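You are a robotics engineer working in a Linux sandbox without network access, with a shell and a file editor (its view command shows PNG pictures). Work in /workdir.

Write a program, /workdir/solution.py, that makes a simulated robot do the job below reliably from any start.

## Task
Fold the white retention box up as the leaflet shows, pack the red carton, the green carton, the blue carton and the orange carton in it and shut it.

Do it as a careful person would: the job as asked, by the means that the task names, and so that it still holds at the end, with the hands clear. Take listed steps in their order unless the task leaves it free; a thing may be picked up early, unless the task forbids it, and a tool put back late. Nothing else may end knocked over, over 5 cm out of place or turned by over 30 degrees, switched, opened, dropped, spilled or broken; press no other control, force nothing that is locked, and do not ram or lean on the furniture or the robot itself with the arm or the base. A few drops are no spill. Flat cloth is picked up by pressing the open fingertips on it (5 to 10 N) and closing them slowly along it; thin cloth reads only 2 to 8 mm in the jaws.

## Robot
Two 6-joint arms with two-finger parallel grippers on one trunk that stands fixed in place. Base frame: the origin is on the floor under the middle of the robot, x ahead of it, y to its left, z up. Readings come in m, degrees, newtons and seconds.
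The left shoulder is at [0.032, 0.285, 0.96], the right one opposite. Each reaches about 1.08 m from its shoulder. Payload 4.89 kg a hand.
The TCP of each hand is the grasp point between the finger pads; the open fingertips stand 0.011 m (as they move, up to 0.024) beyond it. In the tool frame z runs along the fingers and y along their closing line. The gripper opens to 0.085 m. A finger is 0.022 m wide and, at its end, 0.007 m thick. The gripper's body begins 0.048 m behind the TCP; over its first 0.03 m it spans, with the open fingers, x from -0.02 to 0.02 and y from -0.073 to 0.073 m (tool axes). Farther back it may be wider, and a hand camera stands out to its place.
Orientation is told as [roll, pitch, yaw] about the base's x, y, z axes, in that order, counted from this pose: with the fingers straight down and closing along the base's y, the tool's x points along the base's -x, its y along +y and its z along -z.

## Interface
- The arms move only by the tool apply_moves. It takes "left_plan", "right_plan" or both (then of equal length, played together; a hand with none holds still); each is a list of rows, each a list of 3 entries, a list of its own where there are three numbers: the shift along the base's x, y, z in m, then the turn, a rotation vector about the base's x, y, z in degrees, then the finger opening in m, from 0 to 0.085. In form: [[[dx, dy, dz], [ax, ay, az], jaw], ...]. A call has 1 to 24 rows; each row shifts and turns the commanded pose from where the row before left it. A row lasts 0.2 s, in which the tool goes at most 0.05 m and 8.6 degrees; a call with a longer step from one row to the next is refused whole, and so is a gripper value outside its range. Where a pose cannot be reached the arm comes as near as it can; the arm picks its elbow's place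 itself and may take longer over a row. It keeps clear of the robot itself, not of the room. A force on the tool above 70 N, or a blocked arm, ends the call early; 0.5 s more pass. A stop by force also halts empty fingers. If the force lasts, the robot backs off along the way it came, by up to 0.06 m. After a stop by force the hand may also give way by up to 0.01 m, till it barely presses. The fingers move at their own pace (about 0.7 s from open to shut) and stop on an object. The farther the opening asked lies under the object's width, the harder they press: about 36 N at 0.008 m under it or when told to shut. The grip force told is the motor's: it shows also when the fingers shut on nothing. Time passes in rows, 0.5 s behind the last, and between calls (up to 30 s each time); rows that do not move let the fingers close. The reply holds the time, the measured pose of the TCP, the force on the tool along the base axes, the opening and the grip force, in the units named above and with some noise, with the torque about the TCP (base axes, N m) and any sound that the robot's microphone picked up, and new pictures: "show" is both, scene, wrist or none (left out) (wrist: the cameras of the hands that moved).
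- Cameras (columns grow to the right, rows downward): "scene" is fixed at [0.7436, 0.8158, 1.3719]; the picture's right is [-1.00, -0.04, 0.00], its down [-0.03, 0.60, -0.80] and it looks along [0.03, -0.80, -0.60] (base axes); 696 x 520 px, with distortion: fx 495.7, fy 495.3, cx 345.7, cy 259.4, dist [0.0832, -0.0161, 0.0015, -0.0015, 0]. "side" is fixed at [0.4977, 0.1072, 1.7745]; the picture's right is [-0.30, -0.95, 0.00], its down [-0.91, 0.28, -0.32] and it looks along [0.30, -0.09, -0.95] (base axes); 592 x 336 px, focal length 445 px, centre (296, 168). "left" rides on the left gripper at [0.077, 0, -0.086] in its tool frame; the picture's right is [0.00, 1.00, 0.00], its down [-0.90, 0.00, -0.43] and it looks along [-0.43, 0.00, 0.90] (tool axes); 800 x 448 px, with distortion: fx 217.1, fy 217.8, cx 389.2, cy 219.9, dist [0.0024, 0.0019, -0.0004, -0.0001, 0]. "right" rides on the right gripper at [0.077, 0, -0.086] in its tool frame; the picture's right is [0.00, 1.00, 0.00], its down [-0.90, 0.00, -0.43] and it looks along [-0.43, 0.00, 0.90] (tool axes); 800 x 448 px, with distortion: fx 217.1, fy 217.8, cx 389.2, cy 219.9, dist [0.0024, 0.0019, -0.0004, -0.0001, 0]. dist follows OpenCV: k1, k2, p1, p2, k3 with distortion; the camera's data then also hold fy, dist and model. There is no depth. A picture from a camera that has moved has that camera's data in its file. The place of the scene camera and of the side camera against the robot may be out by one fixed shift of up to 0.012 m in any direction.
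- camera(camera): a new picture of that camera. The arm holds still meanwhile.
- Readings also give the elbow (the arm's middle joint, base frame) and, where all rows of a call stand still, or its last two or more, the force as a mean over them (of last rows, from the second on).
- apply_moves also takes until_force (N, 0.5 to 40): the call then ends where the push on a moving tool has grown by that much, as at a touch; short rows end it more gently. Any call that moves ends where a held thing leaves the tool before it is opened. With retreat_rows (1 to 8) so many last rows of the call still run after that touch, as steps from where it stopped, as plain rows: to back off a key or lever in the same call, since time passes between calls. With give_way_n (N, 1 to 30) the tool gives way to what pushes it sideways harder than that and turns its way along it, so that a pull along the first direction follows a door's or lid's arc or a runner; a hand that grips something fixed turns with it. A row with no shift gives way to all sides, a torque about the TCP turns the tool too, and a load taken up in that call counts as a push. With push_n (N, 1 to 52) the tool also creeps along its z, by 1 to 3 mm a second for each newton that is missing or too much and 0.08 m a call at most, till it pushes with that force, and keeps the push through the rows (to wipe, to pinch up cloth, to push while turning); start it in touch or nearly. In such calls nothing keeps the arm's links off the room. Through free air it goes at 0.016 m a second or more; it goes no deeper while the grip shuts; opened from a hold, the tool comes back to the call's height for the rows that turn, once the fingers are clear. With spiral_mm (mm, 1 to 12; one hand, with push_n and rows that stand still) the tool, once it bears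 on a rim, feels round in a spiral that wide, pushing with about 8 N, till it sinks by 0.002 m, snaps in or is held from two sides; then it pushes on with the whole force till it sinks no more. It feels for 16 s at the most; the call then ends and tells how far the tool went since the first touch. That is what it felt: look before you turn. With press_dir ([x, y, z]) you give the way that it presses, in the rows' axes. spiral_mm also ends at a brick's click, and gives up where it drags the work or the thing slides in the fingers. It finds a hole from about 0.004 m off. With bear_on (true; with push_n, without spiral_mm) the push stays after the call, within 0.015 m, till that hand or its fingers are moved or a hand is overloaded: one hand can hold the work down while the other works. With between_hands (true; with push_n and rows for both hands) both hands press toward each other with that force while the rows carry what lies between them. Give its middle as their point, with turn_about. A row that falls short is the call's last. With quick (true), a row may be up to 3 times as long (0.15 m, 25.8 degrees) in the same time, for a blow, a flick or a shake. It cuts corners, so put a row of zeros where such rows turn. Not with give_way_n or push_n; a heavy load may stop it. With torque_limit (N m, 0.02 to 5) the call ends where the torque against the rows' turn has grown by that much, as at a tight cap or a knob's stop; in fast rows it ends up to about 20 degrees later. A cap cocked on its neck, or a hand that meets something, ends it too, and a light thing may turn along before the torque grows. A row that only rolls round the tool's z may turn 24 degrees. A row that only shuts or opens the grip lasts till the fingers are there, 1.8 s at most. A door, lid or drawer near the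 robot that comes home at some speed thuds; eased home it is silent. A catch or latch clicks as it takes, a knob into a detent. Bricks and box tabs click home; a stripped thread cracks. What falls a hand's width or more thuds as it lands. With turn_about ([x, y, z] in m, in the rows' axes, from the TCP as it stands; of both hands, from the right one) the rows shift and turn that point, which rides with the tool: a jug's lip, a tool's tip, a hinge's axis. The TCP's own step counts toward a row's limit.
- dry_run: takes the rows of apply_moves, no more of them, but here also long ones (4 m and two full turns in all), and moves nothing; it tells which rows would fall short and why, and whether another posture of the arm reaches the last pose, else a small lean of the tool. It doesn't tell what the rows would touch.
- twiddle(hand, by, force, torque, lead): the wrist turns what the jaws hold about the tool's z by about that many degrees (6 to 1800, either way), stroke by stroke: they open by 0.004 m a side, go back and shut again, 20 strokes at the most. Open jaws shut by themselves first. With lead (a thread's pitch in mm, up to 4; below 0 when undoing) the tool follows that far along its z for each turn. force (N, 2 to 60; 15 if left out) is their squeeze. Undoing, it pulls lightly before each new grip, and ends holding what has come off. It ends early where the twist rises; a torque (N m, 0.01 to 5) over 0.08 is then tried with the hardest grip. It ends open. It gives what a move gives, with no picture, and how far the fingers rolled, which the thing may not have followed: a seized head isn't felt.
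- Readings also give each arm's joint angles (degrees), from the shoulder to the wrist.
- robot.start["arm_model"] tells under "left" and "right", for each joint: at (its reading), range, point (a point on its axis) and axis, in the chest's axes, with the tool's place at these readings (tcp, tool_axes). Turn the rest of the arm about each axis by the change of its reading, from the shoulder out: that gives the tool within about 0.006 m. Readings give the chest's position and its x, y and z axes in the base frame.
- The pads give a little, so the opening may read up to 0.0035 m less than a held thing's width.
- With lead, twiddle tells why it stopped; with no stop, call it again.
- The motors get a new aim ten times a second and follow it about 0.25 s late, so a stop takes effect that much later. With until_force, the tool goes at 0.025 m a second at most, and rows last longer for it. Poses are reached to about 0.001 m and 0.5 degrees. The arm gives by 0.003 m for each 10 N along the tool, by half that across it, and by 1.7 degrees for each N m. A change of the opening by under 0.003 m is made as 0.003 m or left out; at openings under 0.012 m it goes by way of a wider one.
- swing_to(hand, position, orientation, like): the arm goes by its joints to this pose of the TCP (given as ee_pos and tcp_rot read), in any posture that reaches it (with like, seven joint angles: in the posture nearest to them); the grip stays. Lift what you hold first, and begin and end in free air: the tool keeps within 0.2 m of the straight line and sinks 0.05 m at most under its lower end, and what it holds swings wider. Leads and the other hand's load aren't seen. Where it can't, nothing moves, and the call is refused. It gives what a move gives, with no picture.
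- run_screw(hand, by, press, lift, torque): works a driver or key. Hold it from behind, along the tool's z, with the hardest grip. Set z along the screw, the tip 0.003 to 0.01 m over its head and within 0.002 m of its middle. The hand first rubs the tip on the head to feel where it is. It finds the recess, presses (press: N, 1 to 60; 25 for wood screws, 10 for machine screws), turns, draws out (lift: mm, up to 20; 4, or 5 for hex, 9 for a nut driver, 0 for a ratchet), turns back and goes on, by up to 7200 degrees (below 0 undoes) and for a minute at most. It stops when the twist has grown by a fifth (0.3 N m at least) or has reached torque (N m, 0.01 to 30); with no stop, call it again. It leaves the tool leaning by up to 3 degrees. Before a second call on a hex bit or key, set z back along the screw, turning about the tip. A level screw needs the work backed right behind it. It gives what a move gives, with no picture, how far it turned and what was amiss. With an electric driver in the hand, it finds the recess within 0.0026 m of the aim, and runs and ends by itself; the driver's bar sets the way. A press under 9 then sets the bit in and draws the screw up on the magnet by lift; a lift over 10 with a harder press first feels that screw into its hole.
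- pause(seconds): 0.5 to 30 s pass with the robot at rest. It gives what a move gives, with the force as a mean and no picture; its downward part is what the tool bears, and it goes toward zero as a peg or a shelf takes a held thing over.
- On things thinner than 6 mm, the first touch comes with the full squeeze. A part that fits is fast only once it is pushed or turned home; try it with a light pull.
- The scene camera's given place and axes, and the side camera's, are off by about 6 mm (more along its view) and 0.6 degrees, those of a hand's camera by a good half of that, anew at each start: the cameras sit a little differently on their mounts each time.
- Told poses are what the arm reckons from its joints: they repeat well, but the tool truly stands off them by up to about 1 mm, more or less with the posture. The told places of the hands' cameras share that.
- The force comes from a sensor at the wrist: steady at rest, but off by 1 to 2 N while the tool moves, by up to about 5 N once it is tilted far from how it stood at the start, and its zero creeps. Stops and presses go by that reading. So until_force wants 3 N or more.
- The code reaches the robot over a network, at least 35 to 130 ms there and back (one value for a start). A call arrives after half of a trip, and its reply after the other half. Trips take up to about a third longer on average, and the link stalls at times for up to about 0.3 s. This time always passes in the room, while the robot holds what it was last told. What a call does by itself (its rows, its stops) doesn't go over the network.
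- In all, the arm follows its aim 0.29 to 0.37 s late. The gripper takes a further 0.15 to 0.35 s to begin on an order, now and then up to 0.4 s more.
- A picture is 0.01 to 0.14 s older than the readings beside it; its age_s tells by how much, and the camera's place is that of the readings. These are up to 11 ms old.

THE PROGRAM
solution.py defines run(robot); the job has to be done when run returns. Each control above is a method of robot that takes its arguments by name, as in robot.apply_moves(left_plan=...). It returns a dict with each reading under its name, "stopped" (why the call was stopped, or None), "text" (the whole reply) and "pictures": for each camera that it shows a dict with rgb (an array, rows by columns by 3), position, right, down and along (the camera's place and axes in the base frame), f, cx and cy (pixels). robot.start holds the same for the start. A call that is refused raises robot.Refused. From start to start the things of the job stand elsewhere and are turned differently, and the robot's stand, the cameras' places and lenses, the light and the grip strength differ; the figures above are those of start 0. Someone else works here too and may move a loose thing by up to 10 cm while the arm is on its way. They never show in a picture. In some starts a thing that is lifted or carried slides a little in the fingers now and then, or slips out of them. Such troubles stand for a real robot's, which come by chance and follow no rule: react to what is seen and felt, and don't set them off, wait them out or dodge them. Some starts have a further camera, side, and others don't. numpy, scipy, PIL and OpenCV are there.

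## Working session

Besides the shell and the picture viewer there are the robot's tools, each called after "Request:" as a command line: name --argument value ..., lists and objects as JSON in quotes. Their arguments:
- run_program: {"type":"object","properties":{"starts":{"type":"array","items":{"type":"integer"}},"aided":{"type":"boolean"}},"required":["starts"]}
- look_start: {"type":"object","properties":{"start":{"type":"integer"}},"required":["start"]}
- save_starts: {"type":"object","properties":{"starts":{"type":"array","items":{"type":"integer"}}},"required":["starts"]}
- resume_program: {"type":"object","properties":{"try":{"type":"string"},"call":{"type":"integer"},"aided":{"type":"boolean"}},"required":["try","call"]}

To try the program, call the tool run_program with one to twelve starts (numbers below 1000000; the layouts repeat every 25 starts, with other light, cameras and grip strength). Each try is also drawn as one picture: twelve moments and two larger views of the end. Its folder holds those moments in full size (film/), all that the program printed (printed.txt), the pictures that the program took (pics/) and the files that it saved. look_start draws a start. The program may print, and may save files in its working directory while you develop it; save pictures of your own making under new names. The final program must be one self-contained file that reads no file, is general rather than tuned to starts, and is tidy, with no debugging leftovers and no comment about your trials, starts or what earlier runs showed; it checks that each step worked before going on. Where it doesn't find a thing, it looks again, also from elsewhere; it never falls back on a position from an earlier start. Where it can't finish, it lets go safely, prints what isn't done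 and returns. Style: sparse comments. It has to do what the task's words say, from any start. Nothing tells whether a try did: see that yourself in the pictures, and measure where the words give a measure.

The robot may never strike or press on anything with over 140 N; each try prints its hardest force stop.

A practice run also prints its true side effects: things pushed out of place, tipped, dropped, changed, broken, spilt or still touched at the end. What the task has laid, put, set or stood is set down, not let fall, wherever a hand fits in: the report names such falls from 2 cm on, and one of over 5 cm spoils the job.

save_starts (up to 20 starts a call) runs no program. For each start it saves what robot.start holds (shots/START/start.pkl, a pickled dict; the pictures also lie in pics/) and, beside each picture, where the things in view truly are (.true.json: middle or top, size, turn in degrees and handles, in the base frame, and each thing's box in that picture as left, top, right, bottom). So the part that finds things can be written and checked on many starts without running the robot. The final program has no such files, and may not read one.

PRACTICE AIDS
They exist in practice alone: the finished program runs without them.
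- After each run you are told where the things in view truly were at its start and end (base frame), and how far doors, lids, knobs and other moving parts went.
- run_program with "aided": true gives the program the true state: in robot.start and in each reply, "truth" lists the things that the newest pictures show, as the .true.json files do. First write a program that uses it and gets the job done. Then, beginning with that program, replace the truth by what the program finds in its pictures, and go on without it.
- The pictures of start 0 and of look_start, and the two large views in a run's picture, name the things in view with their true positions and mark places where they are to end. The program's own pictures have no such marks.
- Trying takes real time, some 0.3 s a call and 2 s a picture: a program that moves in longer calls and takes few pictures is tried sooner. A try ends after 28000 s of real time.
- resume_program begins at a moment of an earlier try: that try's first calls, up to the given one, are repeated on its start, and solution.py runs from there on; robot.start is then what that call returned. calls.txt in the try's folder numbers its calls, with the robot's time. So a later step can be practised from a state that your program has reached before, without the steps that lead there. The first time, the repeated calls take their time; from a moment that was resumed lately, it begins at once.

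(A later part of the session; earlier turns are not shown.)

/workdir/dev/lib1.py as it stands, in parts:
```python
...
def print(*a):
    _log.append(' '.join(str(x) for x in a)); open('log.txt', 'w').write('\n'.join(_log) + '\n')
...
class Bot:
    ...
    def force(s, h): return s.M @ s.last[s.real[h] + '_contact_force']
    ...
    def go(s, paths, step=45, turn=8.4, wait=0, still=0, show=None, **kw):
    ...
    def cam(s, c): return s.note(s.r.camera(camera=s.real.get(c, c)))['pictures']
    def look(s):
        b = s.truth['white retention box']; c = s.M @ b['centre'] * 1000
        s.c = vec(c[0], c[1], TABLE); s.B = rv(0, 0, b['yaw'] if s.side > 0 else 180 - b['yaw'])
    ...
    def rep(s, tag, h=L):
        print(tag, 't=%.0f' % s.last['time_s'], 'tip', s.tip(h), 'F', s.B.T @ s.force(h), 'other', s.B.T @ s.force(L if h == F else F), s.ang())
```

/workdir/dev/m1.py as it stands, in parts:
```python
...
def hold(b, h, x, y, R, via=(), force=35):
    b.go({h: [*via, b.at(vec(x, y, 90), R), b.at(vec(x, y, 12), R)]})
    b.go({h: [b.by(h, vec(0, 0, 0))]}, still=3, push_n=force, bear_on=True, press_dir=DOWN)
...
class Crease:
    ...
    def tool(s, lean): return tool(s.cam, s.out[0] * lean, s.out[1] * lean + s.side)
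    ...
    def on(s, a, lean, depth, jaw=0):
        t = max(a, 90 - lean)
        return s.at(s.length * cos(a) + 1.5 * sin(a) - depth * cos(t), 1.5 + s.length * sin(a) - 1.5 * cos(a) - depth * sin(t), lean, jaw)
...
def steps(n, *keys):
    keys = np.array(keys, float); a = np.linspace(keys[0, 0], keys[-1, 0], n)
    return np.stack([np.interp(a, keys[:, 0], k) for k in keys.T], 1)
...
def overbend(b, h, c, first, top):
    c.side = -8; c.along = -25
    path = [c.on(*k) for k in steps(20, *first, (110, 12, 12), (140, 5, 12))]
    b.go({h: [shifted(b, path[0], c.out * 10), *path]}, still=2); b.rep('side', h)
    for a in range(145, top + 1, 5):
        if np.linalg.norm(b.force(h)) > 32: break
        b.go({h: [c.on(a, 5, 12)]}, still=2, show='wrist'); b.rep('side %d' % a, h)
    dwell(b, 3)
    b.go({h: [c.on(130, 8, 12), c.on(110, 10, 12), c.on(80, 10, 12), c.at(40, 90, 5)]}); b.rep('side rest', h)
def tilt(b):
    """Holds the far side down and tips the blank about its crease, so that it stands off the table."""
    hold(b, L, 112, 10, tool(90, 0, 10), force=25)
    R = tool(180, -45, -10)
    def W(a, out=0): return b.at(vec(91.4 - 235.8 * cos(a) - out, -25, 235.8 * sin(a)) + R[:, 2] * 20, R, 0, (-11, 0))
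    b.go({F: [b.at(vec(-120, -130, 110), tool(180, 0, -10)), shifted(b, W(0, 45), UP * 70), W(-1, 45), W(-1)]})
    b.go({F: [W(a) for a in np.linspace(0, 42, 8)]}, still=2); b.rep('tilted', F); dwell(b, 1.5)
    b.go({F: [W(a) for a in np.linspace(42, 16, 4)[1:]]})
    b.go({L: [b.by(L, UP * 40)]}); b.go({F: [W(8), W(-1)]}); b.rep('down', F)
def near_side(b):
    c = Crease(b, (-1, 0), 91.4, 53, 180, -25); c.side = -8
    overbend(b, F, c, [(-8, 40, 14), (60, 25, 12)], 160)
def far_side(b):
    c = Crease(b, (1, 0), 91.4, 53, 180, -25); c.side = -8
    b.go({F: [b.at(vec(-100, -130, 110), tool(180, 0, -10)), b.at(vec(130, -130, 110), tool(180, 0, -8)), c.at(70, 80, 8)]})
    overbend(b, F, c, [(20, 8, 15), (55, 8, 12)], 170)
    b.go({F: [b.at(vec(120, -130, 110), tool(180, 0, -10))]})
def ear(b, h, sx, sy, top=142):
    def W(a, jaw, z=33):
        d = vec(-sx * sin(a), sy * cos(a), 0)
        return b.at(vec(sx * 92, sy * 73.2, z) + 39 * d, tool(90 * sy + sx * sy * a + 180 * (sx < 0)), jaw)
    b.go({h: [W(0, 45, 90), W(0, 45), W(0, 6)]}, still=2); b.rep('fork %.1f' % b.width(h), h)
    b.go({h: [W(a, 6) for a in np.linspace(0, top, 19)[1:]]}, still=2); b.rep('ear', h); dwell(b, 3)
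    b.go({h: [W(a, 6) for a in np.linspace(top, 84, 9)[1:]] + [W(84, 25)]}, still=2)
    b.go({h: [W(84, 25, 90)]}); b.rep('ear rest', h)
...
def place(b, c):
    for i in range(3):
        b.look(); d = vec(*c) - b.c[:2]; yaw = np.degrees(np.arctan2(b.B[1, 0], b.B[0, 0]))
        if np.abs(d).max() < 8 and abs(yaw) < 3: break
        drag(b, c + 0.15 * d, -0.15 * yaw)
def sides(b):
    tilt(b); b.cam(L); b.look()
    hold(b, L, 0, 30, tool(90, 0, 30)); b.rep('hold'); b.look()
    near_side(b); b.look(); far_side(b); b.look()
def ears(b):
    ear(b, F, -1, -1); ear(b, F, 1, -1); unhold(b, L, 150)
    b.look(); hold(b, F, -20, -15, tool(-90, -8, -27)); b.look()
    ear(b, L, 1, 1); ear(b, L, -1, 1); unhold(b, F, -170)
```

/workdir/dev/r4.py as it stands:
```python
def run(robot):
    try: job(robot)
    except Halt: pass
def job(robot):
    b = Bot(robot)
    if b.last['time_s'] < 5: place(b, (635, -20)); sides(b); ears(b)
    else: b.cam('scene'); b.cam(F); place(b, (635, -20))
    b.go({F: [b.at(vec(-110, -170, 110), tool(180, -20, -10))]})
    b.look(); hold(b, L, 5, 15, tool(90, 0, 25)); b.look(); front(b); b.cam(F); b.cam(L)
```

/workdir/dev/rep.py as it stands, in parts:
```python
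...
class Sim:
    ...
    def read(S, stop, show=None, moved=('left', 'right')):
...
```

Request:
run_program --starts '[19]' --aided true

```text
start 19: the program ran to its end; ended at 5 s after 42 calls; force stops 0; side effects: none; picture: runs/018_start19/film.png
truly, at the start (base frame, m): white retention box middle [0.749, -0.095, 0.741], turned -2.0 degrees; red carton middle [0.802, 0.389, 0.75], turned -116.0 degrees; white retention box inside top [0.749, -0.093, 0.743], turned -2.0 degrees; green carton middle [0.833, 0.281, 0.75], turned 128.0 degrees; blue carton middle [0.67, -0.389, 0.75], turned -167.0 degrees; orange carton middle [0.922, -0.333, 0.75], turned 96.0 degrees; white retention box left front ear middle [0.628, -0.194, 0.741], turned to -0.0 degrees (shut 90.0, open 0.0); white retention box left lid wing middle [0.648, 0.113, 0.741], turned to 0.0 degrees (shut 90.0, open 0.0); white retention box left back ear middle [0.634, 0.011, 0.741], turned to 0.0 degrees (shut 90.0, open 0.0); white retention box inner wall middle [0.744, -0.257, 0.741], turned to -0.0 degrees (shut 90.0, open 0.0); white retention box wall top middle [0.745, -0.228, 0.741], turned to -0.0 degrees (shut 90.0, open 0.0); white retention box front wall middle [0.746, -0.198, 0.741], turned to -0.0 degrees (shut 90.0, open 0.0); white retention box left side middle [0.631, -0.091, 0.741], turned to -0.0 degrees (shut 90.0, open 0.0); white retention box lid middle [0.755, 0.106, 0.741], turned to 0.0 degrees (shut 90.0, open 0.0); white retention box lid flap middle [0.758, 0.2, 0.741], turned to 0.0 degrees (shut 90.0, open 0.0); white retention box back wall middle [0.752, 0.008, 0.741], turned to -0.0 degrees (shut 90.0, open 0.0)
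truly, at the end (base frame, m): white retention box middle [0.749, -0.095, 0.741], turned -2.0 degrees; red carton middle [0.802, 0.389, 0.75], turned -116.0 degrees; white retention box inside top [0.749, -0.093, 0.743], turned -2.0 degrees; green carton middle [0.833, 0.281, 0.75], turned 128.0 degrees; blue carton middle [0.67, -0.389, 0.75], turned -167.0 degrees; orange carton middle [0.922, -0.333, 0.75], turned 96.0 degrees; white retention box left front ear middle [0.628, -0.194, 0.741], turned to -0.0 degrees (shut 90.0, open 0.0); white retention box left lid wing middle [0.648, 0.113, 0.741], turned to 0.0 degrees (shut 90.0, open 0.0); white retention box left back ear middle [0.634, 0.011, 0.741], turned to 0.0 degrees (shut 90.0, open 0.0); white retention box inner wall middle [0.744, -0.257, 0.741], turned to -0.0 degrees (shut 90.0, open 0.0); white retention box wall top middle [0.745, -0.228, 0.741], turned to -0.0 degrees (shut 90.0, open 0.0); white retention box front wall middle [0.746, -0.198, 0.741], turned to -0.0 degrees (shut 90.0, open 0.0); white retention box left side middle [0.631, -0.091, 0.741], turned to -0.0 degrees (shut 90.0, open 0.0); white retention box lid middle [0.755, 0.106, 0.741], turned to 0.0 degrees (shut 90.0, open 0.0); white retention box lid flap middle [0.758, 0.2, 0.741], turned to 0.0 degrees (shut 90.0, open 0.0); white retention box back wall middle [0.752, 0.008, 0.741], turned to -0.0 degrees (shut 90.0, open 0.0)
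truly, parts that move: white retention box left front ear turns from 90 (shut) to 0 (open) degrees: -0 at the start, -0 to -0 on the way, -0 at the end; white retention box left lid wing turns from 90 (shut) to 0 (open) degrees: 0 at the start, 0 to 0 on the way, 0 at the end; white retention box left back ear turns from 90 (shut) to 0 (open) degrees: 0 at the start, 0 to 0 on the way, 0 at the end; white retention box inner wall turns from 90 (shut) to 0 (open) degrees: -0 at the start, -0 to -0 on the way, -0 at the end; white retention box wall top turns from 90 (shut) to 0 (open) degrees: -0 at the start, -0 to -0 on the way, -0 at the end; white retention box front wall turns from 90 (shut) to 0 (open) degrees: -0 at the start, -0 to -0 on the way, -0 at the end; white retention box left side turns from 90 (shut) to 0 (open) degrees: -0 at the start, -0 to -0 on the way, -0 at the end; white retention box lid turns from 90 (shut) to 0 (open) degrees: 0 at the start, 0 to 0 on the way, 0 at the end
```

```bash
/workdir/last 420 | head -6
```

```text
/workdir/runs/018_start19
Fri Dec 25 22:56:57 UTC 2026
-300 0 0 right hand would fall short: row 2 (row 2: the arm would meet the robot's body; short by 0.117 m and 0.0 degrees; no clear posture reaches the last pose from here; it does with the tool turned by [-15.0, 0.0, 0.0] degrees about the base axes)
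-300 25 -10 right hand would fall short: row 2 (row 2: the arm would meet the robot's body; short by 0.22 m and 0.0 degrees; no clear posture reaches the last pose from here; it does with the tool turned by [-20.0, 22.0, -5.0] degrees about the base axes)
-300 40 0 right hand would fall short: row 2 (row 2: the arm would meet the robot's body; short by 0.266 m and 0.0 degrees; no clear posture reaches the last pose from here)
-300 40 -25 right hand would fall short: row 2 (row 2: the arm would meet the robot's body; short by 0.295 m and 0.0 degrees; no clear posture reaches the last pose from here)
```

```bash
cd /workdir/dev; cat > bodyfit.py <<'E'
import re, numpy as np, kin
from scipy.spatial.transform import Rotation as Rot
np.set_printoptions(precision=3, suppress=True, linewidth=200)
def rv(*v): return Rot.from_rotvec(np.radians(v)).as_matrix()
R0 = np.diag([-1., 1., -1.])
for l in open('../runs/018_start19/log.txt'):
    y, lx, ly = map(float, l.split()[:3]); m = re.search(r'row 2: ([^;]*); short by ([\d.]+) m and ([\d.]+)', l)
    if not m: print(l[:150]); continue
    R = rv(-ly, -lx, 0) @ R0; p = np.array([0.2 + float(m[2]), y / 1000, .73]); q = kin.ik('right', p, R); P = kin.fk('right', q, True)[2]
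    print('%4d %2d %3d' % (y, lx, ly), m[1][-12:], 'x=%.3f' % p[0], m[3], 'q', q.round(), 'w1', P[4], 'w2', P[5], 'w3', P[6])
E
python bodyfit.py
```

```text
-300  0   0 robot's body x=0.317 0.0 q [ -3.  18. 159. 178.  90.  -3.] w1 [ 0.21  -0.421  0.972] w2 [ 0.217 -0.294  0.972] w3 [ 0.317 -0.3    0.972]
-300 25 -10 robot's body x=0.420 0.0 q [-13.  43. 159. 225.  75. -10.] w1 [ 0.2   -0.444  0.907] w2 [ 0.228 -0.32   0.907] w3 [ 0.318 -0.341  0.946]
-300 40   0 robot's body x=0.466 0.0 q [ -3.  56. 152. 248.  88.  -2.] w1 [ 0.227 -0.422  0.851] w2 [ 0.234 -0.296  0.851] w3 [ 0.31  -0.3    0.915]
-300 40 -25 robot's body x=0.495 0.0 q [-23.  59. 151. 242.  53. -12.] w1 [ 0.217 -0.478  0.842] w2 [ 0.266 -0.361  0.842] w3 [ 0.345 -0.394  0.895]
-300 55 -10 robot's body x=0.510 0.0 q [-12.  70. 145. 270.  72.  -3.] w1 [ 0.229 -0.448  0.785] w2 [ 0.255 -0.324  0.785] w3 [ 0.313 -0.336  0.866]
-300 55 -35 robot's body x=0.533 0.0 q [-27.  73. 141. 262.  38.  -3.] w1 [ 0.229 -0.5    0.758] w2 [ 0.288 -0.387  0.758] w3 [ 0.348 -0.418  0.832]
-300 75 -10 he shoulder) x=0.625 0.0 q [ -8.  75. 122. 273.  75.   4.] w1 [ 0.35  -0.453  0.693] w2 [ 0.367 -0.327  0.693] w3 [ 0.393 -0.331  0.79 ]
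-200  0   0 robot's body x=0.238 0.0 q [ 23.  18. 159. 178.  90.  23.] w1 [ 0.195 -0.356  0.972] w2 [ 0.146 -0.239  0.972] w3 [ 0.238 -0.2    0.972]
-200 25 -10 robot's body x=0.360 0.0 q [ 12.  45. 159. 231.  86.  13.] w1 [ 0.197 -0.384  0.901] w2 [ 0.171 -0.259  0.901] w3 [ 0.258 -0.241  0.946]
-200 40   0 robot's body x=0.423 0.0 q [ 20.  53. 149. 240. 103.  16.] w1 [ 0.238 -0.346  0.854] w2 [ 0.194 -0.227  0.854] w3 [ 0.267 -0.2    0.915]
-200 40 -25 robot's body x=0.458 0.0 q [ -2.  62. 150. 253.  66.   7.] w1 [ 0.229 -0.419  0.828] w2 [ 0.233 -0.292  0.828] w3 [ 0.308 -0.294  0.895]
-200 55 -10 robot's body x=0.473 0.0 q [ 12.  68. 143. 267.  92.  11.] w1 [ 0.248 -0.372  0.783] w2 [ 0.221 -0.248  0.783] w3 [ 0.276 -0.236  0.866]
-200 55 -35 he shoulder) x=0.501 0.0 q [ -7.  75. 139. 273.  54.  13.] w1 [ 0.248 -0.437  0.746] w2 [ 0.265 -0.311  0.746] w3 [ 0.316 -0.318  0.832]
-200 75 -10 he shoulder) x=0.582 0.0 q [ 10.  75. 122. 273.  93.   8.] w1 [ 0.348 -0.36   0.693] w2 [ 0.325 -0.235  0.693] w3 [ 0.35  -0.231  0.79 ]
-100 0 0 every row is in reach

-100 25 -10 robot's body x=0.296 0.0 q [ 39.  40. 152. 218.  98.  37.] w1 [ 0.203 -0.296  0.902] w2 [ 0.124 -0.197  0.902] w3 [ 0.194 -0.141  0.946]
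-100 40   0 robot's body x=0.306 0.0 q [ 50.  47. 147. 222. 120.  43.] w1 [ 0.192 -0.249  0.868] w2 [ 0.094 -0.168  0.868] w3 [ 0.15  -0.1    0.915]
-100 40 -25 robot's body x=0.436 0.0 q [ 20.  57. 143. 247.  81.  24.] w1 [ 0.265 -0.337  0.822] w2 [ 0.221 -0.218  0.822] w3 [ 0.286 -0.194  0.895]
-100 55 -10 robot's body x=0.465 0.0 q [ 31.  62. 134. 250. 107.  23.] w1 [ 0.284 -0.275  0.785] w2 [ 0.218 -0.166  0.785] w3 [ 0.268 -0.136  0.866]
-100 55 -35 he shoulder) x=0.457 0.0 q [ 16.  73. 136. 273.  75.  26.] w1 [ 0.266 -0.352  0.741] w2 [ 0.23  -0.23   0.741] w3 [ 0.272 -0.218  0.832]
-100 75 -10 he shoulder) x=0.461 1.0 q [ 36.  76. 124. 274. 118.  15.] w1 [ 0.281 -0.25   0.694] w2 [ 0.206 -0.147  0.694] w3 [ 0.229 -0.131  0.79 ]
-30 0 0 every row is in reach

 -30 25 -10 robot's body x=0.296 0.0 q [ 48.  38. 143. 205. 102.  45.] w1 [ 0.228 -0.223  0.904] w2 [ 0.133 -0.138  0.904] w3 [ 0.194 -0.071  0.946]
 -30 40   0 robot's body x=0.306 0.0 q [ 57.  44. 137. 206. 123.  50.] w1 [ 0.208 -0.175  0.874] w2 [ 0.101 -0.107  0.874] w3 [ 0.15  -0.03   0.915]
 -30 40 -25 robot's body x=0.429 0.0 q [ 32.  55. 136. 238.  90.  32.] w1 [ 0.289 -0.268  0.821] w2 [ 0.221 -0.16   0.821] w3 [ 0.279 -0.124  0.895]
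 -30 55 -10 robot's body x=0.461 0.0 q [ 41.  59. 127. 238. 115.  29.] w1 [ 0.3   -0.202  0.787] w2 [ 0.217 -0.106  0.787] w3 [ 0.264 -0.066  0.866]
 -30 55 -35 robot's body x=0.429 0.0 q [ 32.  70. 131. 266.  89.  32.] w1 [ 0.275 -0.278  0.741] w2 [ 0.208 -0.17   0.741] w3 [ 0.244 -0.148  0.832]
 -30 75 -10 robot's body x=0.460 0.0 q [ 45.  73. 116. 262. 126.  18.] w1 [ 0.296 -0.172  0.695] w2 [ 0.206 -0.083  0.695] w3 [ 0.228 -0.061  0.79 ]
50 0 0 every row is in reach

  50 25 -10 robot's body x=0.296 0.0 q [ 55.  39. 131. 192. 104.  52.] w1 [ 0.246 -0.139  0.907] w2 [ 0.142 -0.066  0.907] w3 [0.194 0.009 0.946]
  50 40   0 robot's body x=0.306 0.0 q [ 63.  44. 126. 191. 125.  56.] w1 [ 0.221 -0.091  0.88 ] w2 [ 0.108 -0.033  0.88 ] w3 [0.15  0.05  0.915]
  50 40 -25 robot's body x=0.419 0.0 q [ 43.  53. 127. 227.  98.  39.] w1 [ 0.304 -0.184  0.822] w2 [ 0.218 -0.091  0.822] w3 [ 0.269 -0.044  0.895]
  50 55 -10 robot's body x=0.456 0.0 q [ 49.  59. 117. 225. 121.  35.] w1 [ 0.312 -0.119  0.79 ] w2 [ 0.216 -0.035  0.79 ] w3 [0.259 0.014 0.866]
  50 55 -35 robot's body x=0.424 0.0 q [ 43.  67. 122. 254. 100.  37.] w1 [ 0.295 -0.19   0.741] w2 [ 0.208 -0.097  0.741] w3 [ 0.239 -0.068  0.832]
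  50 75 -10 robot's body x=0.460 0.0 q [ 53.  73. 106. 249. 133.  21.] w1 [ 0.308 -0.085  0.696] w2 [ 0.207 -0.008  0.696] w3 [0.228 0.019 0.79 ]
 130  0   0 he other arm x=0.564 0.0 q [ 37.  52.  78. 130.  90.  37.] w1 [ 0.561 -0.032  0.972] w2 [0.484 0.07  0.972] w3 [0.564 0.13  0.972]
 130 25 -10 robot's body x=0.296 0.0 q [ 60.  42. 118. 182. 106.  57.] w1 [ 0.259 -0.054  0.909] w2 [0.148 0.008 0.909] w3 [0.194 0.089 0.946]
130 40 0 right hand would fall short: row 1, 2 (row 1: the arm would meet the other arm; short by 0.105 m and 7.0 degrees; no clear posture reaches th
 130 40 -25 robot's body x=0.410 0.0 q [ 51.  54. 116. 216. 104.  45.] w1 [ 0.314 -0.099  0.823] w2 [ 0.215 -0.018  0.823] w3 [0.26  0.036 0.895]
 130 55 -10 robot's body x=0.451 0.0 q [ 55.  60. 106. 212. 126.  40.] w1 [ 0.319 -0.035  0.793] w2 [0.214 0.037 0.793] w3 [0.254 0.094 0.866]
 130 55 -35 robot's body x=0.419 0.0 q [ 51.  66. 112. 242. 107.  41.] w1 [ 0.305 -0.102  0.742] w2 [ 0.206 -0.022  0.742] w3 [0.234 0.012 0.832]
 130 75 -10 robot's body x=0.460 0.0 q [ 58.  74.  94. 236. 138.  24.] w1 [0.315 0.    0.697] w2 [0.208 0.068 0.697] w3 [0.228 0.099 0.79 ]
```

```bash
cd /workdir/dev; sed -i 's/R = tool(180, -45, -10)/R = tool(180, -40, -8)/; s/W(0, 45), UP \* 70), W(-1, 45)/W(0, 27), UP * 70), W(-1, 27)/' m1.py; sed -i "s/if b.last\['time_s'\] < 5:/if b.last['time_s'] < 50:/" r4.py; cat lib1.py m1.py r4.py > ../solution.py; cat ../runs/017_start19/calls.txt
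```

```text
1 2.8 s apply_moves
2 4.2 s apply_moves
3 9.1 s apply_moves
4 10.3 s apply_moves
5 11.7 s apply_moves
6 13.1 s apply_moves
7 15.2 s apply_moves
8 16.4 s apply_moves
9 19.8 s apply_moves
10 21.4 s apply_moves
11 24.4 s apply_moves
```

Request:
resume_program --try "017_start19" --call 8 --aided true

```text
start 19: the program ran to its end; ended at 108 s after 37 calls; force stops 1, the hardest at 76 N; side effects: ret box is still touched; ret box right front ear is still touched; picture: runs/019_start19/film.png
truly, at the start (base frame, m): white retention box middle [0.749, -0.095, 0.741], turned -2.0 degrees; red carton middle [0.802, 0.389, 0.75], turned -116.0 degrees; white retention box inside top [0.749, -0.093, 0.743], turned -2.0 degrees; green carton middle [0.833, 0.281, 0.75], turned 128.0 degrees; blue carton middle [0.67, -0.389, 0.75], turned -167.0 degrees; orange carton middle [0.922, -0.333, 0.75], turned 96.0 degrees; white retention box left front ear middle [0.628, -0.194, 0.741], turned to -0.0 degrees (shut 90.0, open 0.0); white retention box left lid wing middle [0.648, 0.113, 0.741], turned to 0.0 degrees (shut 90.0, open 0.0); white retention box left back ear middle [0.634, 0.011, 0.741], turned to 0.0 degrees (shut 90.0, open 0.0); white retention box inner wall middle [0.744, -0.257, 0.741], turned to -0.0 degrees (shut 90.0, open 0.0); white retention box wall top middle [0.745, -0.228, 0.741], turned to -0.0 degrees (shut 90.0, open 0.0); white retention box front wall middle [0.746, -0.198, 0.741], turned to -0.0 degrees (shut 90.0, open 0.0); white retention box left side middle [0.631, -0.091, 0.741], turned to -0.0 degrees (shut 90.0, open 0.0); white retention box lid middle [0.755, 0.106, 0.741], turned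 to 0.0 degrees (shut 90.0, open 0.0); white retention box lid flap middle [0.758, 0.2, 0.741], turned to 0.0 degrees (shut 90.0, open 0.0); white retention box back wall middle [0.752, 0.008, 0.741], turned to -0.0 degrees (shut 90.0, open 0.0)
truly, at the end (base frame, m): white retention box middle [0.653, -0.021, 0.742], turned 2.0 degrees; red carton middle [0.802, 0.389, 0.75], turned -116.0 degrees; white retention box inside top [0.653, -0.019, 0.743], turned 2.0 degrees; green carton middle [0.833, 0.281, 0.75], turned 128.0 degrees; blue carton middle [0.67, -0.389, 0.75], turned -167.0 degrees; orange carton middle [0.922, -0.333, 0.75], turned 96.0 degrees; white retention box right front ear middle [0.754, -0.12, 0.768], turned to -4.6 degrees (shut 90.0, open 0.0); white retention box back wall middle [0.65, 0.082, 0.742], turned to 0.1 degrees (shut 90.0, open 0.0); white retention box left side middle [0.562, -0.024, 0.768], turned to 89.7 degrees (shut 90.0, open 0.0); white retention box right side middle [0.748, -0.017, 0.768], turned to 83.1 degrees (shut 90.0, open 0.0); white retention box wall top middle [0.658, -0.154, 0.742], turned to 1.1 degrees (shut 90.0, open 0.0); white retention box front wall middle [0.657, -0.124, 0.742], turned to 0.4 degrees (shut 90.0, open 0.0); white retention box left back ear middle [0.54, 0.072, 0.768], turned to -38.0 degrees (shut 90.0, open 0.0); white retention box inner wall middle [0.659, -0.183, 0.743], turned to 0.0 degrees (shut 90.0, open 0.0); white retention box right back ear middle [0.765, 0.078, 0.765], turned to -44.0 degrees (shut 90.0, open 0.0); white retention box lid middle [0.646, 0.18, 0.742], turned to -0.2 degrees (shut 90.0, open 0.0)
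truly, parts that move: white retention box left front ear turns from 90 (shut) to 0 (open) degrees: -0 at the start, -71.5 to 16.1 on the way, 2.3 at the end; white retention box left lid wing turns from 90 (shut) to 0 (open) degrees: 0 at the start, 0 to 0.2 on the way, 0.2 at the end; white retention box left back ear turns from 90 (shut) to 0 (open) degrees: 0 at the start, -71.4 to 0 on the way, -38 at the end; white retention box inner wall turns from 90 (shut) to 0 (open) degrees: -0 at the start, -0 to -0 on the way, 0 at the end; white retention box wall top turns from 90 (shut) to 0 (open) degrees: -0 at the start, -0 to 1.1 on the way, 1.1 at the end; white retention box front wall turns from 90 (shut) to 0 (open) degrees: -0 at the start, -1 to 1.6 on the way, 0.4 at the end; white retention box left side turns from 90 (shut) to 0 (open) degrees: -0 at the start, -0 to 158.8 on the way, 89.7 at the end; white retention box lid turns from 90 (shut) to 0 (open) degrees: 0 at the start, -0.3 to 0.1 on the way, -0.2 at the end
```

```bash
/workdir/last | grep -v "^ear \|^fork"
```

```text
/workdir/runs/019_start19
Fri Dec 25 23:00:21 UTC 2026
tilted t=28 tip [-79.1 -21.8 135.1] F [ 0.  -1.3 -0.5] other [-6.4  1.6 25.4] FW=1 BW=13 RLW=6 RS=40 RBE=1 LS=6 box [660. -21. 801.] 0.0 41
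down t=35 tip [-140.5  -22.3  -25.6] F [ 1.8 -1.7  0.5] other [ 0.1 -0.4 -0.4] RLW=1 RS=16 RBE=1 LS=1 box [651. -22. 742.] 2.0 0
hold t=38 tip [ 0.7 29.8  7. ] F [-8.4  1.4 32.9] other [ 1.7 -1.6  0.6] RLW=1 RS=16 RBE=1 LS=1 box [652. -22. 741.] 2.0 0
side t=44 tip [-73.2 -24.4  29.5] F [-4.6 -0.1  2.3] other [-6.2  0.6 34.5] LFE=-2 RLW=1 LBE=-2 RS=16 RBE=1 LS=136 box [652. -22. 741.] 2.0 0
side 145 t=45 tip [-70.3 -24.3  26.9] F [-6.   1.8  5.8] other [-5.   0.3 34.4] LFE=-12 RLW=1 LBE=-12 RS=16 RBE=1 LS=141 box [653. -22. 741.] 2.0 0
side 150 t=46 tip [-67.8 -24.4  23.6] F [-8.1  1.4  9.7] other [-4.1 -0.9 36. ] LFE=-26 RLW=1 LBE=-26 RS=16 RBE=1 LS=146 box [653. -22. 741.] 2.0 0
side 155 t=48 tip [-65.2 -24.5  20.1] F [-5.9  3.1 11.4] other [-3.9 -1.1 36. ] LFE=-47 RLW=1 LBE=-47 RS=16 RBE=1 LS=152 box [653. -22. 741.] 2.0 0
side 160 t=49 tip [-63.2 -24.7  15.8] F [-2.9  3.7 10.1] other [-3.9 -0.8 35.7] LFE=-70 RLW=1 LBE=-70 RS=16 RBE=1 LS=159 box [653. -23. 741.] 2.0 0
side rest t=56 tip [-142.   -26.3   83.6] F [ 0.3 -0.1 -0.1] other [-4.1 -0.9 36.2] LFE=-38 RLW=1 LBE=-38 RS=16 RBE=1 LS=93 box [653. -23. 741.] 2.0 0
side t=64 tip [ 74.1 -25.4  30.1] F [5.3 0.  1.5] other [-4.2 -0.9 36.2] LFE=-38 RFE=-2 RLW=1 LBE=-38 RS=135 RBE=-2 LS=93 box [653. -23. 741.] 2.0 0
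side 145 t=66 tip [ 71.  -25.4  26.8] F [ 7.9 -0.9  4.6] other [-4.3 -0.6 36.2] LFE=-38 RFE=-13 RLW=1 LBE=-38 RS=141 RBE=-13 LS=93 box [653. -23. 741.] 2.0 0
side 150 t=67 tip [ 68.7 -25.4  24.1] F [10.6 -2.4  7.5] other [-4.4 -0.7 36.1] LFE=-38 RFE=-25 RLW=1 LBE=-38 RS=146 RBE=-25 LS=93 box [653. -23. 741.] 2.0 0
side 155 t=68 tip [ 66.5 -25.2  20.7] F [11.2 -3.7 10.3] other [-4.3 -0.7 35.9] LFE=-38 RFE=-43 RLW=1 LBE=-38 RS=151 RBE=-43 LS=93 box [653. -23. 741.] 2.0 0
side 160 t=70 tip [ 63.6 -25.4  15.5] F [ 9.5 -4.3 10.1] other [-4.5 -0.7 36.1] LFE=-38 RFE=-73 RLW=1 LBE=-38 RS=160 RBE=-73 LS=93 box [653. -23. 741.] 2.0 0
side 165 t=71 tip [ 63.4 -25.1  14.5] F [ 9.1 -5.7 14.9] other [-4.3 -0.5 35.8] LFE=-38 RFE=-77 RLW=1 LBE=-38 RS=161 RBE=-77 LS=93 box [653. -22. 741.] 2.0 0
side 170 t=73 tip [ 62.8 -25.   13.9] F [ 9.  -5.6 23.5] other [-3.8 -0.7 35.3] LFE=-38 RFE=-79 RLW=1 LBE=-38 RS=162 RBE=-79 LS=93 box [653. -22. 741.] 2.0 0
side rest t=78 tip [137.5 -23.2  76.2] F [-0.1  0.5  0.1] other [-4.9  0.1 36.1] LFE=-38 RFE=-44 RLW=1 LBE=-38 RS=96 RBE=-44 LS=93 box [653. -22. 741.] 2.0 0
  (left the tool)
STOP stopped in row 3 (right hand): the force on the tool passed its limit at 76 N (the reading t=108 tip [  93.6 -116.4   50.7] F [1.2 1.2 5.9] other [-2.4 -0.5  5.2] WT=1 LFE=2 RFE=-4 RLW=1 LBE=-38 RS=85 RBE=-44 LS=90 box [653. 
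```

```bash
cd /workdir/dev; python - <<'E'
s = open('m1.py').read()
s = s.replace("""(140, 5, 12))]""", """(140, 5, 12), (top, 5, 12))]""").replace("steps(20, *first", "steps(22, *first")
s = s.replace("""    for a in range(145, top + 1, 5):
        if np.linalg.norm(b.force(h)) > 32: break
        b.go({h: [c.on(a, 5, 12)]}, still=2, show='wrist'); b.rep('side %d' % a, h)
""", "").replace("12)], 160)", "12)], 157)").replace("12)], 170)", "12)], 157)")
s = s.replace("[W(0, 45, 90), W(0, 45), W(0, 6)]", "[W(-28, 45, 90), W(-28, 45), W(-28, 6)]").replace("np.linspace(0, top, 19)", "np.linspace(-28, top, 22)").replace("top=142", "top=148").replace("top, 84, 9", "top, 88, 9").replace("W(84,", "W(88,")
open('m1.py', 'w').write(s)
s = open('r4.py').read().replace("place(b, (635, -20)); sides(b); ears(b)", "b.cam(L); b.look(); hold(b, L, 0, 30, tool(90, 0, 30)); b.look(); near_side(b); b.look(); far_side(b); b.look(); ears(b); b.cam(F); place(b, (635, -20))")
open('r4.py', 'w').write(s)
E
cat lib1.py m1.py r4.py > ../solution.py; sed -n '9,22p' ../runs/019_start19/calls.txt
```

```text
9 19.8 s apply_moves
10 21.4 s apply_moves
11 24.5 s apply_moves
12 28.2 s apply_moves
13 30.3 s pause
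14 31.7 s apply_moves
15 32.7 s apply_moves
16 34.8 s apply_moves
17 34.9 s camera
18 36.7 s apply_moves
19 38.3 s apply_moves
20 43.6 s apply_moves
21 45.0 s apply_moves
22 46.4 s apply_moves
```

Request:
resume_program --try "019_start19" --call 16 --aided true

```text
start 19: the program ran to its end; ended at 212 s after 66 calls; force stops 0; side effects: ret box is still touched; ret box inner is still touched; picture: runs/020_start19/film.png
truly, at the start (base frame, m): white retention box middle [0.749, -0.095, 0.741], turned -2.0 degrees; red carton middle [0.802, 0.389, 0.75], turned -116.0 degrees; white retention box inside top [0.749, -0.093, 0.743], turned -2.0 degrees; green carton middle [0.833, 0.281, 0.75], turned 128.0 degrees; blue carton middle [0.67, -0.389, 0.75], turned -167.0 degrees; orange carton middle [0.922, -0.333, 0.75], turned 96.0 degrees; white retention box left front ear middle [0.628, -0.194, 0.741], turned to -0.0 degrees (shut 90.0, open 0.0); white retention box left lid wing middle [0.648, 0.113, 0.741], turned to 0.0 degrees (shut 90.0, open 0.0); white retention box left back ear middle [0.634, 0.011, 0.741], turned to 0.0 degrees (shut 90.0, open 0.0); white retention box inner wall middle [0.744, -0.257, 0.741], turned to -0.0 degrees (shut 90.0, open 0.0); white retention box wall top middle [0.745, -0.228, 0.741], turned to -0.0 degrees (shut 90.0, open 0.0); white retention box front wall middle [0.746, -0.198, 0.741], turned to -0.0 degrees (shut 90.0, open 0.0); white retention box left side middle [0.631, -0.091, 0.741], turned to -0.0 degrees (shut 90.0, open 0.0); white retention box lid middle [0.755, 0.106, 0.741], turned to 0.0 degrees (shut 90.0, open 0.0); white retention box lid flap middle [0.758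, 0.2, 0.741], turned to 0.0 degrees (shut 90.0, open 0.0); white retention box back wall middle [0.752, 0.008, 0.741], turned to -0.0 degrees (shut 90.0, open 0.0)
truly, at the end (base frame, m): white retention box middle [0.639, -0.02, 0.741], turned 0.0 degrees; red carton middle [0.802, 0.389, 0.75], turned -116.0 degrees; white retention box inside top [0.639, -0.019, 0.743], turned 0.0 degrees; green carton middle [0.833, 0.281, 0.75], turned 128.0 degrees; blue carton middle [0.67, -0.389, 0.75], turned -167.0 degrees; orange carton middle [0.922, -0.333, 0.75], turned 96.0 degrees; white retention box inner wall middle [0.64, -0.118, 0.815], turned to 1.9 degrees (shut 90.0, open 0.0); white retention box right back ear middle [0.701, 0.057, 0.768], turned to 81.8 degrees (shut 90.0, open 0.0); white retention box wall top middle [0.64, -0.128, 0.787], turned to 55.1 degrees (shut 90.0, open 0.0); white retention box back wall middle [0.639, 0.083, 0.741], turned to 0.2 degrees (shut 90.0, open 0.0); white retention box left back ear middle [0.576, 0.056, 0.768], turned to 83.3 degrees (shut 90.0, open 0.0); white retention box right side middle [0.731, -0.02, 0.768], turned to 89.9 degrees (shut 90.0, open 0.0); white retention box front wall middle [0.64, -0.113, 0.763], turned to 52.6 degrees (shut 90.0, open 0.0); white retention box left side middle [0.548, -0.021, 0.768], turned to 89.9 degrees (shut 90.0, open 0.0); white retention box left front ear middle [0.577, -0.095, 0.768], turned to 87.3 degrees (shut 90.0, open 0.0); white retention box right front ear middle [0.702, -0.095, 0.768], turned to 87.3 degrees (shut 90.0, open 0.0)
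truly, parts that move: white retention box left front ear turns from 90 (shut) to 0 (open) degrees: -0 at the start, -68.6 to 145.1 on the way, 87.3 at the end; white retention box left lid wing turns from 90 (shut) to 0 (open) degrees: 0 at the start, 0 to 0.2 on the way, 0.1 at the end; white retention box left back ear turns from 90 (shut) to 0 (open) degrees: 0 at the start, -68.6 to 145.7 on the way, 83.3 at the end; white retention box inner wall turns from 90 (shut) to 0 (open) degrees: -0 at the start, -0 to 14.7 on the way, 1.9 at the end; white retention box wall top turns from 90 (shut) to 0 (open) degrees: -0 at the start, -0 to 94.8 on the way, 55.1 at the end; white retention box front wall turns from 90 (shut) to 0 (open) degrees: -0 at the start, -0 to 92.2 on the way, 52.6 at the end; white retention box left side turns from 90 (shut) to 0 (open) degrees: -0 at the start, -0 to 158 on the way, 89.9 at the end; white retention box lid turns from 90 (shut) to 0 (open) degrees: 0 at the start, -0.2 to 0.1 on the way, -0.1 at the end
```

```bash
/workdir/last | grep -v "^ear t\|^fork"
```

```text
/workdir/runs/020_start19
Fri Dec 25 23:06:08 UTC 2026
side t=45 tip [-65.1 -24.5  19.7] F [-8.8 -0.1 16.6] other [-4.7  0.7 33.6] RS=16 LS=152 LFE=-46 RBE=1 LBE=-46 RLW=1 box [653. -22. 741.] 2.0 0
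side rest t=50 tip [-141.9  -24.9   84.6] F [ 0.5 -0.3  0. ] other [-5.   0.4 34.2] RS=16 LS=90 LFE=-36 RBE=1 LBE=-36 RLW=1 box [653. -22. 741.] 2.0 0
side t=60 tip [ 66.1 -25.9  20.3] F [ 9.8 -2.4 15.8] other [-2.4  0.1 33.7] RS=152 LS=90 LFE=-36 RBE=-44 RFE=-44 LBE=-36 RLW=1 box [653. -22. 741.] 2.0 0
side rest t=67 tip [139.4 -23.6  83. ] F [ 0.3  0.5 -0.4] other [-2.7  0.3 33.7] RS=90 LS=90 LFE=-36 RBE=-37 RFE=-37 LBE=-36 RLW=1 box [653. -22. 741.] 2.0 0
ear rest t=87 tip [-53.6 -75.1  90.5] F [ 0.2 -0.2 -0.4] other [-2.2 -0.1 33.4] RS=90 LS=86 LFE=83 RBE=-37 RFE=-37 LBE=-36 RLW=1 box [653. -22. 741.] 2.0 0
ear rest t=105 tip [ 52.5 -74.8  89.4] F [ 0.1 -0.4 -0.2] other [-1.7 -0.3 33.5] RS=85 LS=86 LFE=83 RBE=-37 RFE=82 LBE=-36 RLW=1 box [653. -23. 741.] 2.0 0
ear rest t=130 tip [53.1 74.8 89.6] F [-1.1  0.3 -0.6] other [-5.6 -1.  34.5] RS=86 LS=86 LFE=83 RBE=82 RFE=82 LBE=-36 RLW=1 box [654. -22. 741.] 2.0 0
ear rest t=150 tip [-53.5  74.1  90.1] F [-0.6  0.  -1.2] other [-4.5 -0.5 34.2] RS=86 LS=85 LFE=83 RBE=82 RFE=82 LBE=83 RLW=1 box [654. -22. 741.] 2.0 0
press t=157 tip [  0.3 160.7   3.6] F [-1.4  0.3  4.5] other [-1.6 -0.2  8.3] RS=86 LS=85 LFE=83 RBE=82 RFE=82 LBE=83 RLW=1 box [654. -22. 741.] 2.0 0
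drag t=160 tip [  1.6 160.2   3.3] F [ 1.7 -1.   7.4] other [ 4.  -1.4  7.6] RS=86 LS=85 LFE=83 RBE=82 RFE=82 LBE=83 RLW=1 box [638. -20. 742.] 0.0 0
lifted t=175 tip [-78.1 -88.3  70.8] F [ 1.8 -4.1  1.5] other [-7.6  1.4 36.3] RS=84 LS=84 LFE=90 RBE=82 RFE=90 LBE=83 FW=90 WT=5 RLW=1 IW=4 box [638. -20. 741.] 0.0 0
lift rest t=179 tip [-127.5 -156.2   31.3] F [ 2.1 -2.7  0.2] other [-8.1  1.8 36. ] RS=84 LS=84 LFE=83 RBE=82 RFE=82 LBE=83 FW=48 WT=1 RLW=1 IW=1 box [638. -20. 741.] 0.0 0
wall up t=185 tip [  0.  -99.1  63.5] F [ 1.9 -0.3 -0.4] other [-7.   1.4 34.5] RS=83 LS=84 LFE=89 RBE=82 RFE=89 LBE=83 FW=88 WT=3 RLW=1 IW=2 box [639. -20. 741.] 0.0 0
top over t=188 tip [  0.9 -56.4  52.2] F [-0.2 -5.4  7. ] other [-6.6  1.7 34. ] RS=83 LS=83 LFE=106 RBE=82 RFE=105 LBE=83 FW=92 WT=59 RLW=1 IW=10 box [639. -20. 741.] 0.0 0
tuck 50.5 t=190 tip [  0.4 -57.2  43. ] F [ 2.9 -6.9  9. ] other [-6.4  1.9 34.1] RS=83 LS=83 LFE=105 RBE=82 RFE=105 LBE=83 FW=92 WT=65 RLW=1 IW=8 box [639. -20. 741.] 0.0 0
tuck 48.1 t=192 tip [  0.4 -59.8  36.2] F [  1.1 -11.5   9.6] other [-6.2  2.2 34. ] RS=83 LS=83 LFE=107 RBE=82 RFE=108 LBE=83 FW=92 WT=61 RLW=1 IW=6 box [639. -20. 741.] 0.0 0
tuck 48.4 t=194 tip [  0.2 -59.4  34.6] F [  0.5 -12.9  15.4] other [-5.9  2.4 33.7] RS=83 LS=83 LFE=110 RBE=82 RFE=111 LBE=83 FW=92 WT=64 RLW=1 IW=7 box [639. -20. 741.] 0.0 0
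tuck 51.3 t=195 tip [  0.4 -59.1  27.7] F [ 2.1 -5.4 15.1] other [-5.9  1.8 33.8] RS=83 LS=84 LFE=110 RBE=82 RFE=110 LBE=83 FW=92 WT=66 RLW=1 IW=15 box [639. -20. 741.] 0.0 0
tuck 47.6 t=197 tip [ -0.3 -63.9  20.6] F [ 4.  -2.3  8.2] other [-6.1  2.  34.2] RS=89 LS=89 LFE=96 RBE=82 RFE=96 LBE=83 FW=85 WT=87 RLW=1 IW=11 box [639. -20. 741.] 0.0 0
tuck 46.1 t=198 tip [ -0.5 -68.7  21.8] F [2.1 0.1 5.6] other [-6.2  1.6 34.1] RS=89 LS=89 LFE=90 RBE=82 RFE=90 LBE=83 FW=81 WT=92 RLW=1 IW=10 box [639. -20. 741.] 0.0 0
  (left the tool)
tuck 43.5 t=200 tip [ -0.3 -71.5  24. ] F [-4.3  4.6  8.8] other [-5.7  1.7 33.6] RS=90 LS=90 LFE=89 RBE=82 RFE=89 LBE=83 FW=81 WT=95 RLW=1 IW=8 box [639. -20. 741.] 0.0 0
pinch 43.5 t=206 tip [ -0.  -72.1  24.1] F [-2.7  2.   8.8] other [-4.9  1.  33.7] RS=90 LS=90 LFE=89 RBE=82 RFE=89 LBE=83 FW=80 WT=94 RLW=1 IW=8 box [639. -20. 741.] 0.0 0
  (left the tool)
open t=210 tip [  0.2 -71.8  25.4] F [-0.9 -0.1  5. ] other [-5.   1.  33.8] RS=90 LS=90 LFE=89 RBE=82 RFE=89 LBE=83 FW=84 WT=93 RLW=1 IW=6 box [639. -20. 741.] 0.0 0
clear t=212 tip [  0.2 -72.6  92.5] F [-0.3  0.  -0.5] other [-4.7  1.3 34.2] RS=90 LS=90 LFE=87 RBE=82 RFE=87 LBE=83 FW=53 WT=55 RLW=1 IW=2 box [639. -20. 741.] 0.0 0
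```

```bash
cd /workdir/runs/020_start19; ls pics film; sed -n '62,84p' calls.txt | tr '\n' ';'
```

```text
film:
00_15s.png
01_28s.png
02_44s.png
03_67s.png
04_78s.png
05_92s.png
06_104s.png
07_122s.png
08_141s.png
09_171s.png
10_193s.png
11_212s.png

pics:
025_left.json
025_left.png
077_right.json
077_right.png
109_right.json
109_right.png
110_left.json
110_left.png
62 170.7 s apply_moves;63 174.7 s apply_moves;64 177.3 s pause;65 179.3 s apply_moves;66 182.1 s apply_moves;67 185.1 s apply_moves;68 188.4 s apply_moves;69 190.2 s apply_moves;70 192.5 s apply_moves;71 193.7 s apply_moves;72 194.9 s apply_moves;73 196.8 s apply_moves;74 197.9 s apply_moves;75 199.4 s apply_moves;76 200.3 s apply_moves;77 206.5 s apply_moves;78 209.4 s apply_moves;79 210.4 s apply_moves;80 212.2 s apply_moves;81 212.3 s camera;82 212.4 s camera;
```

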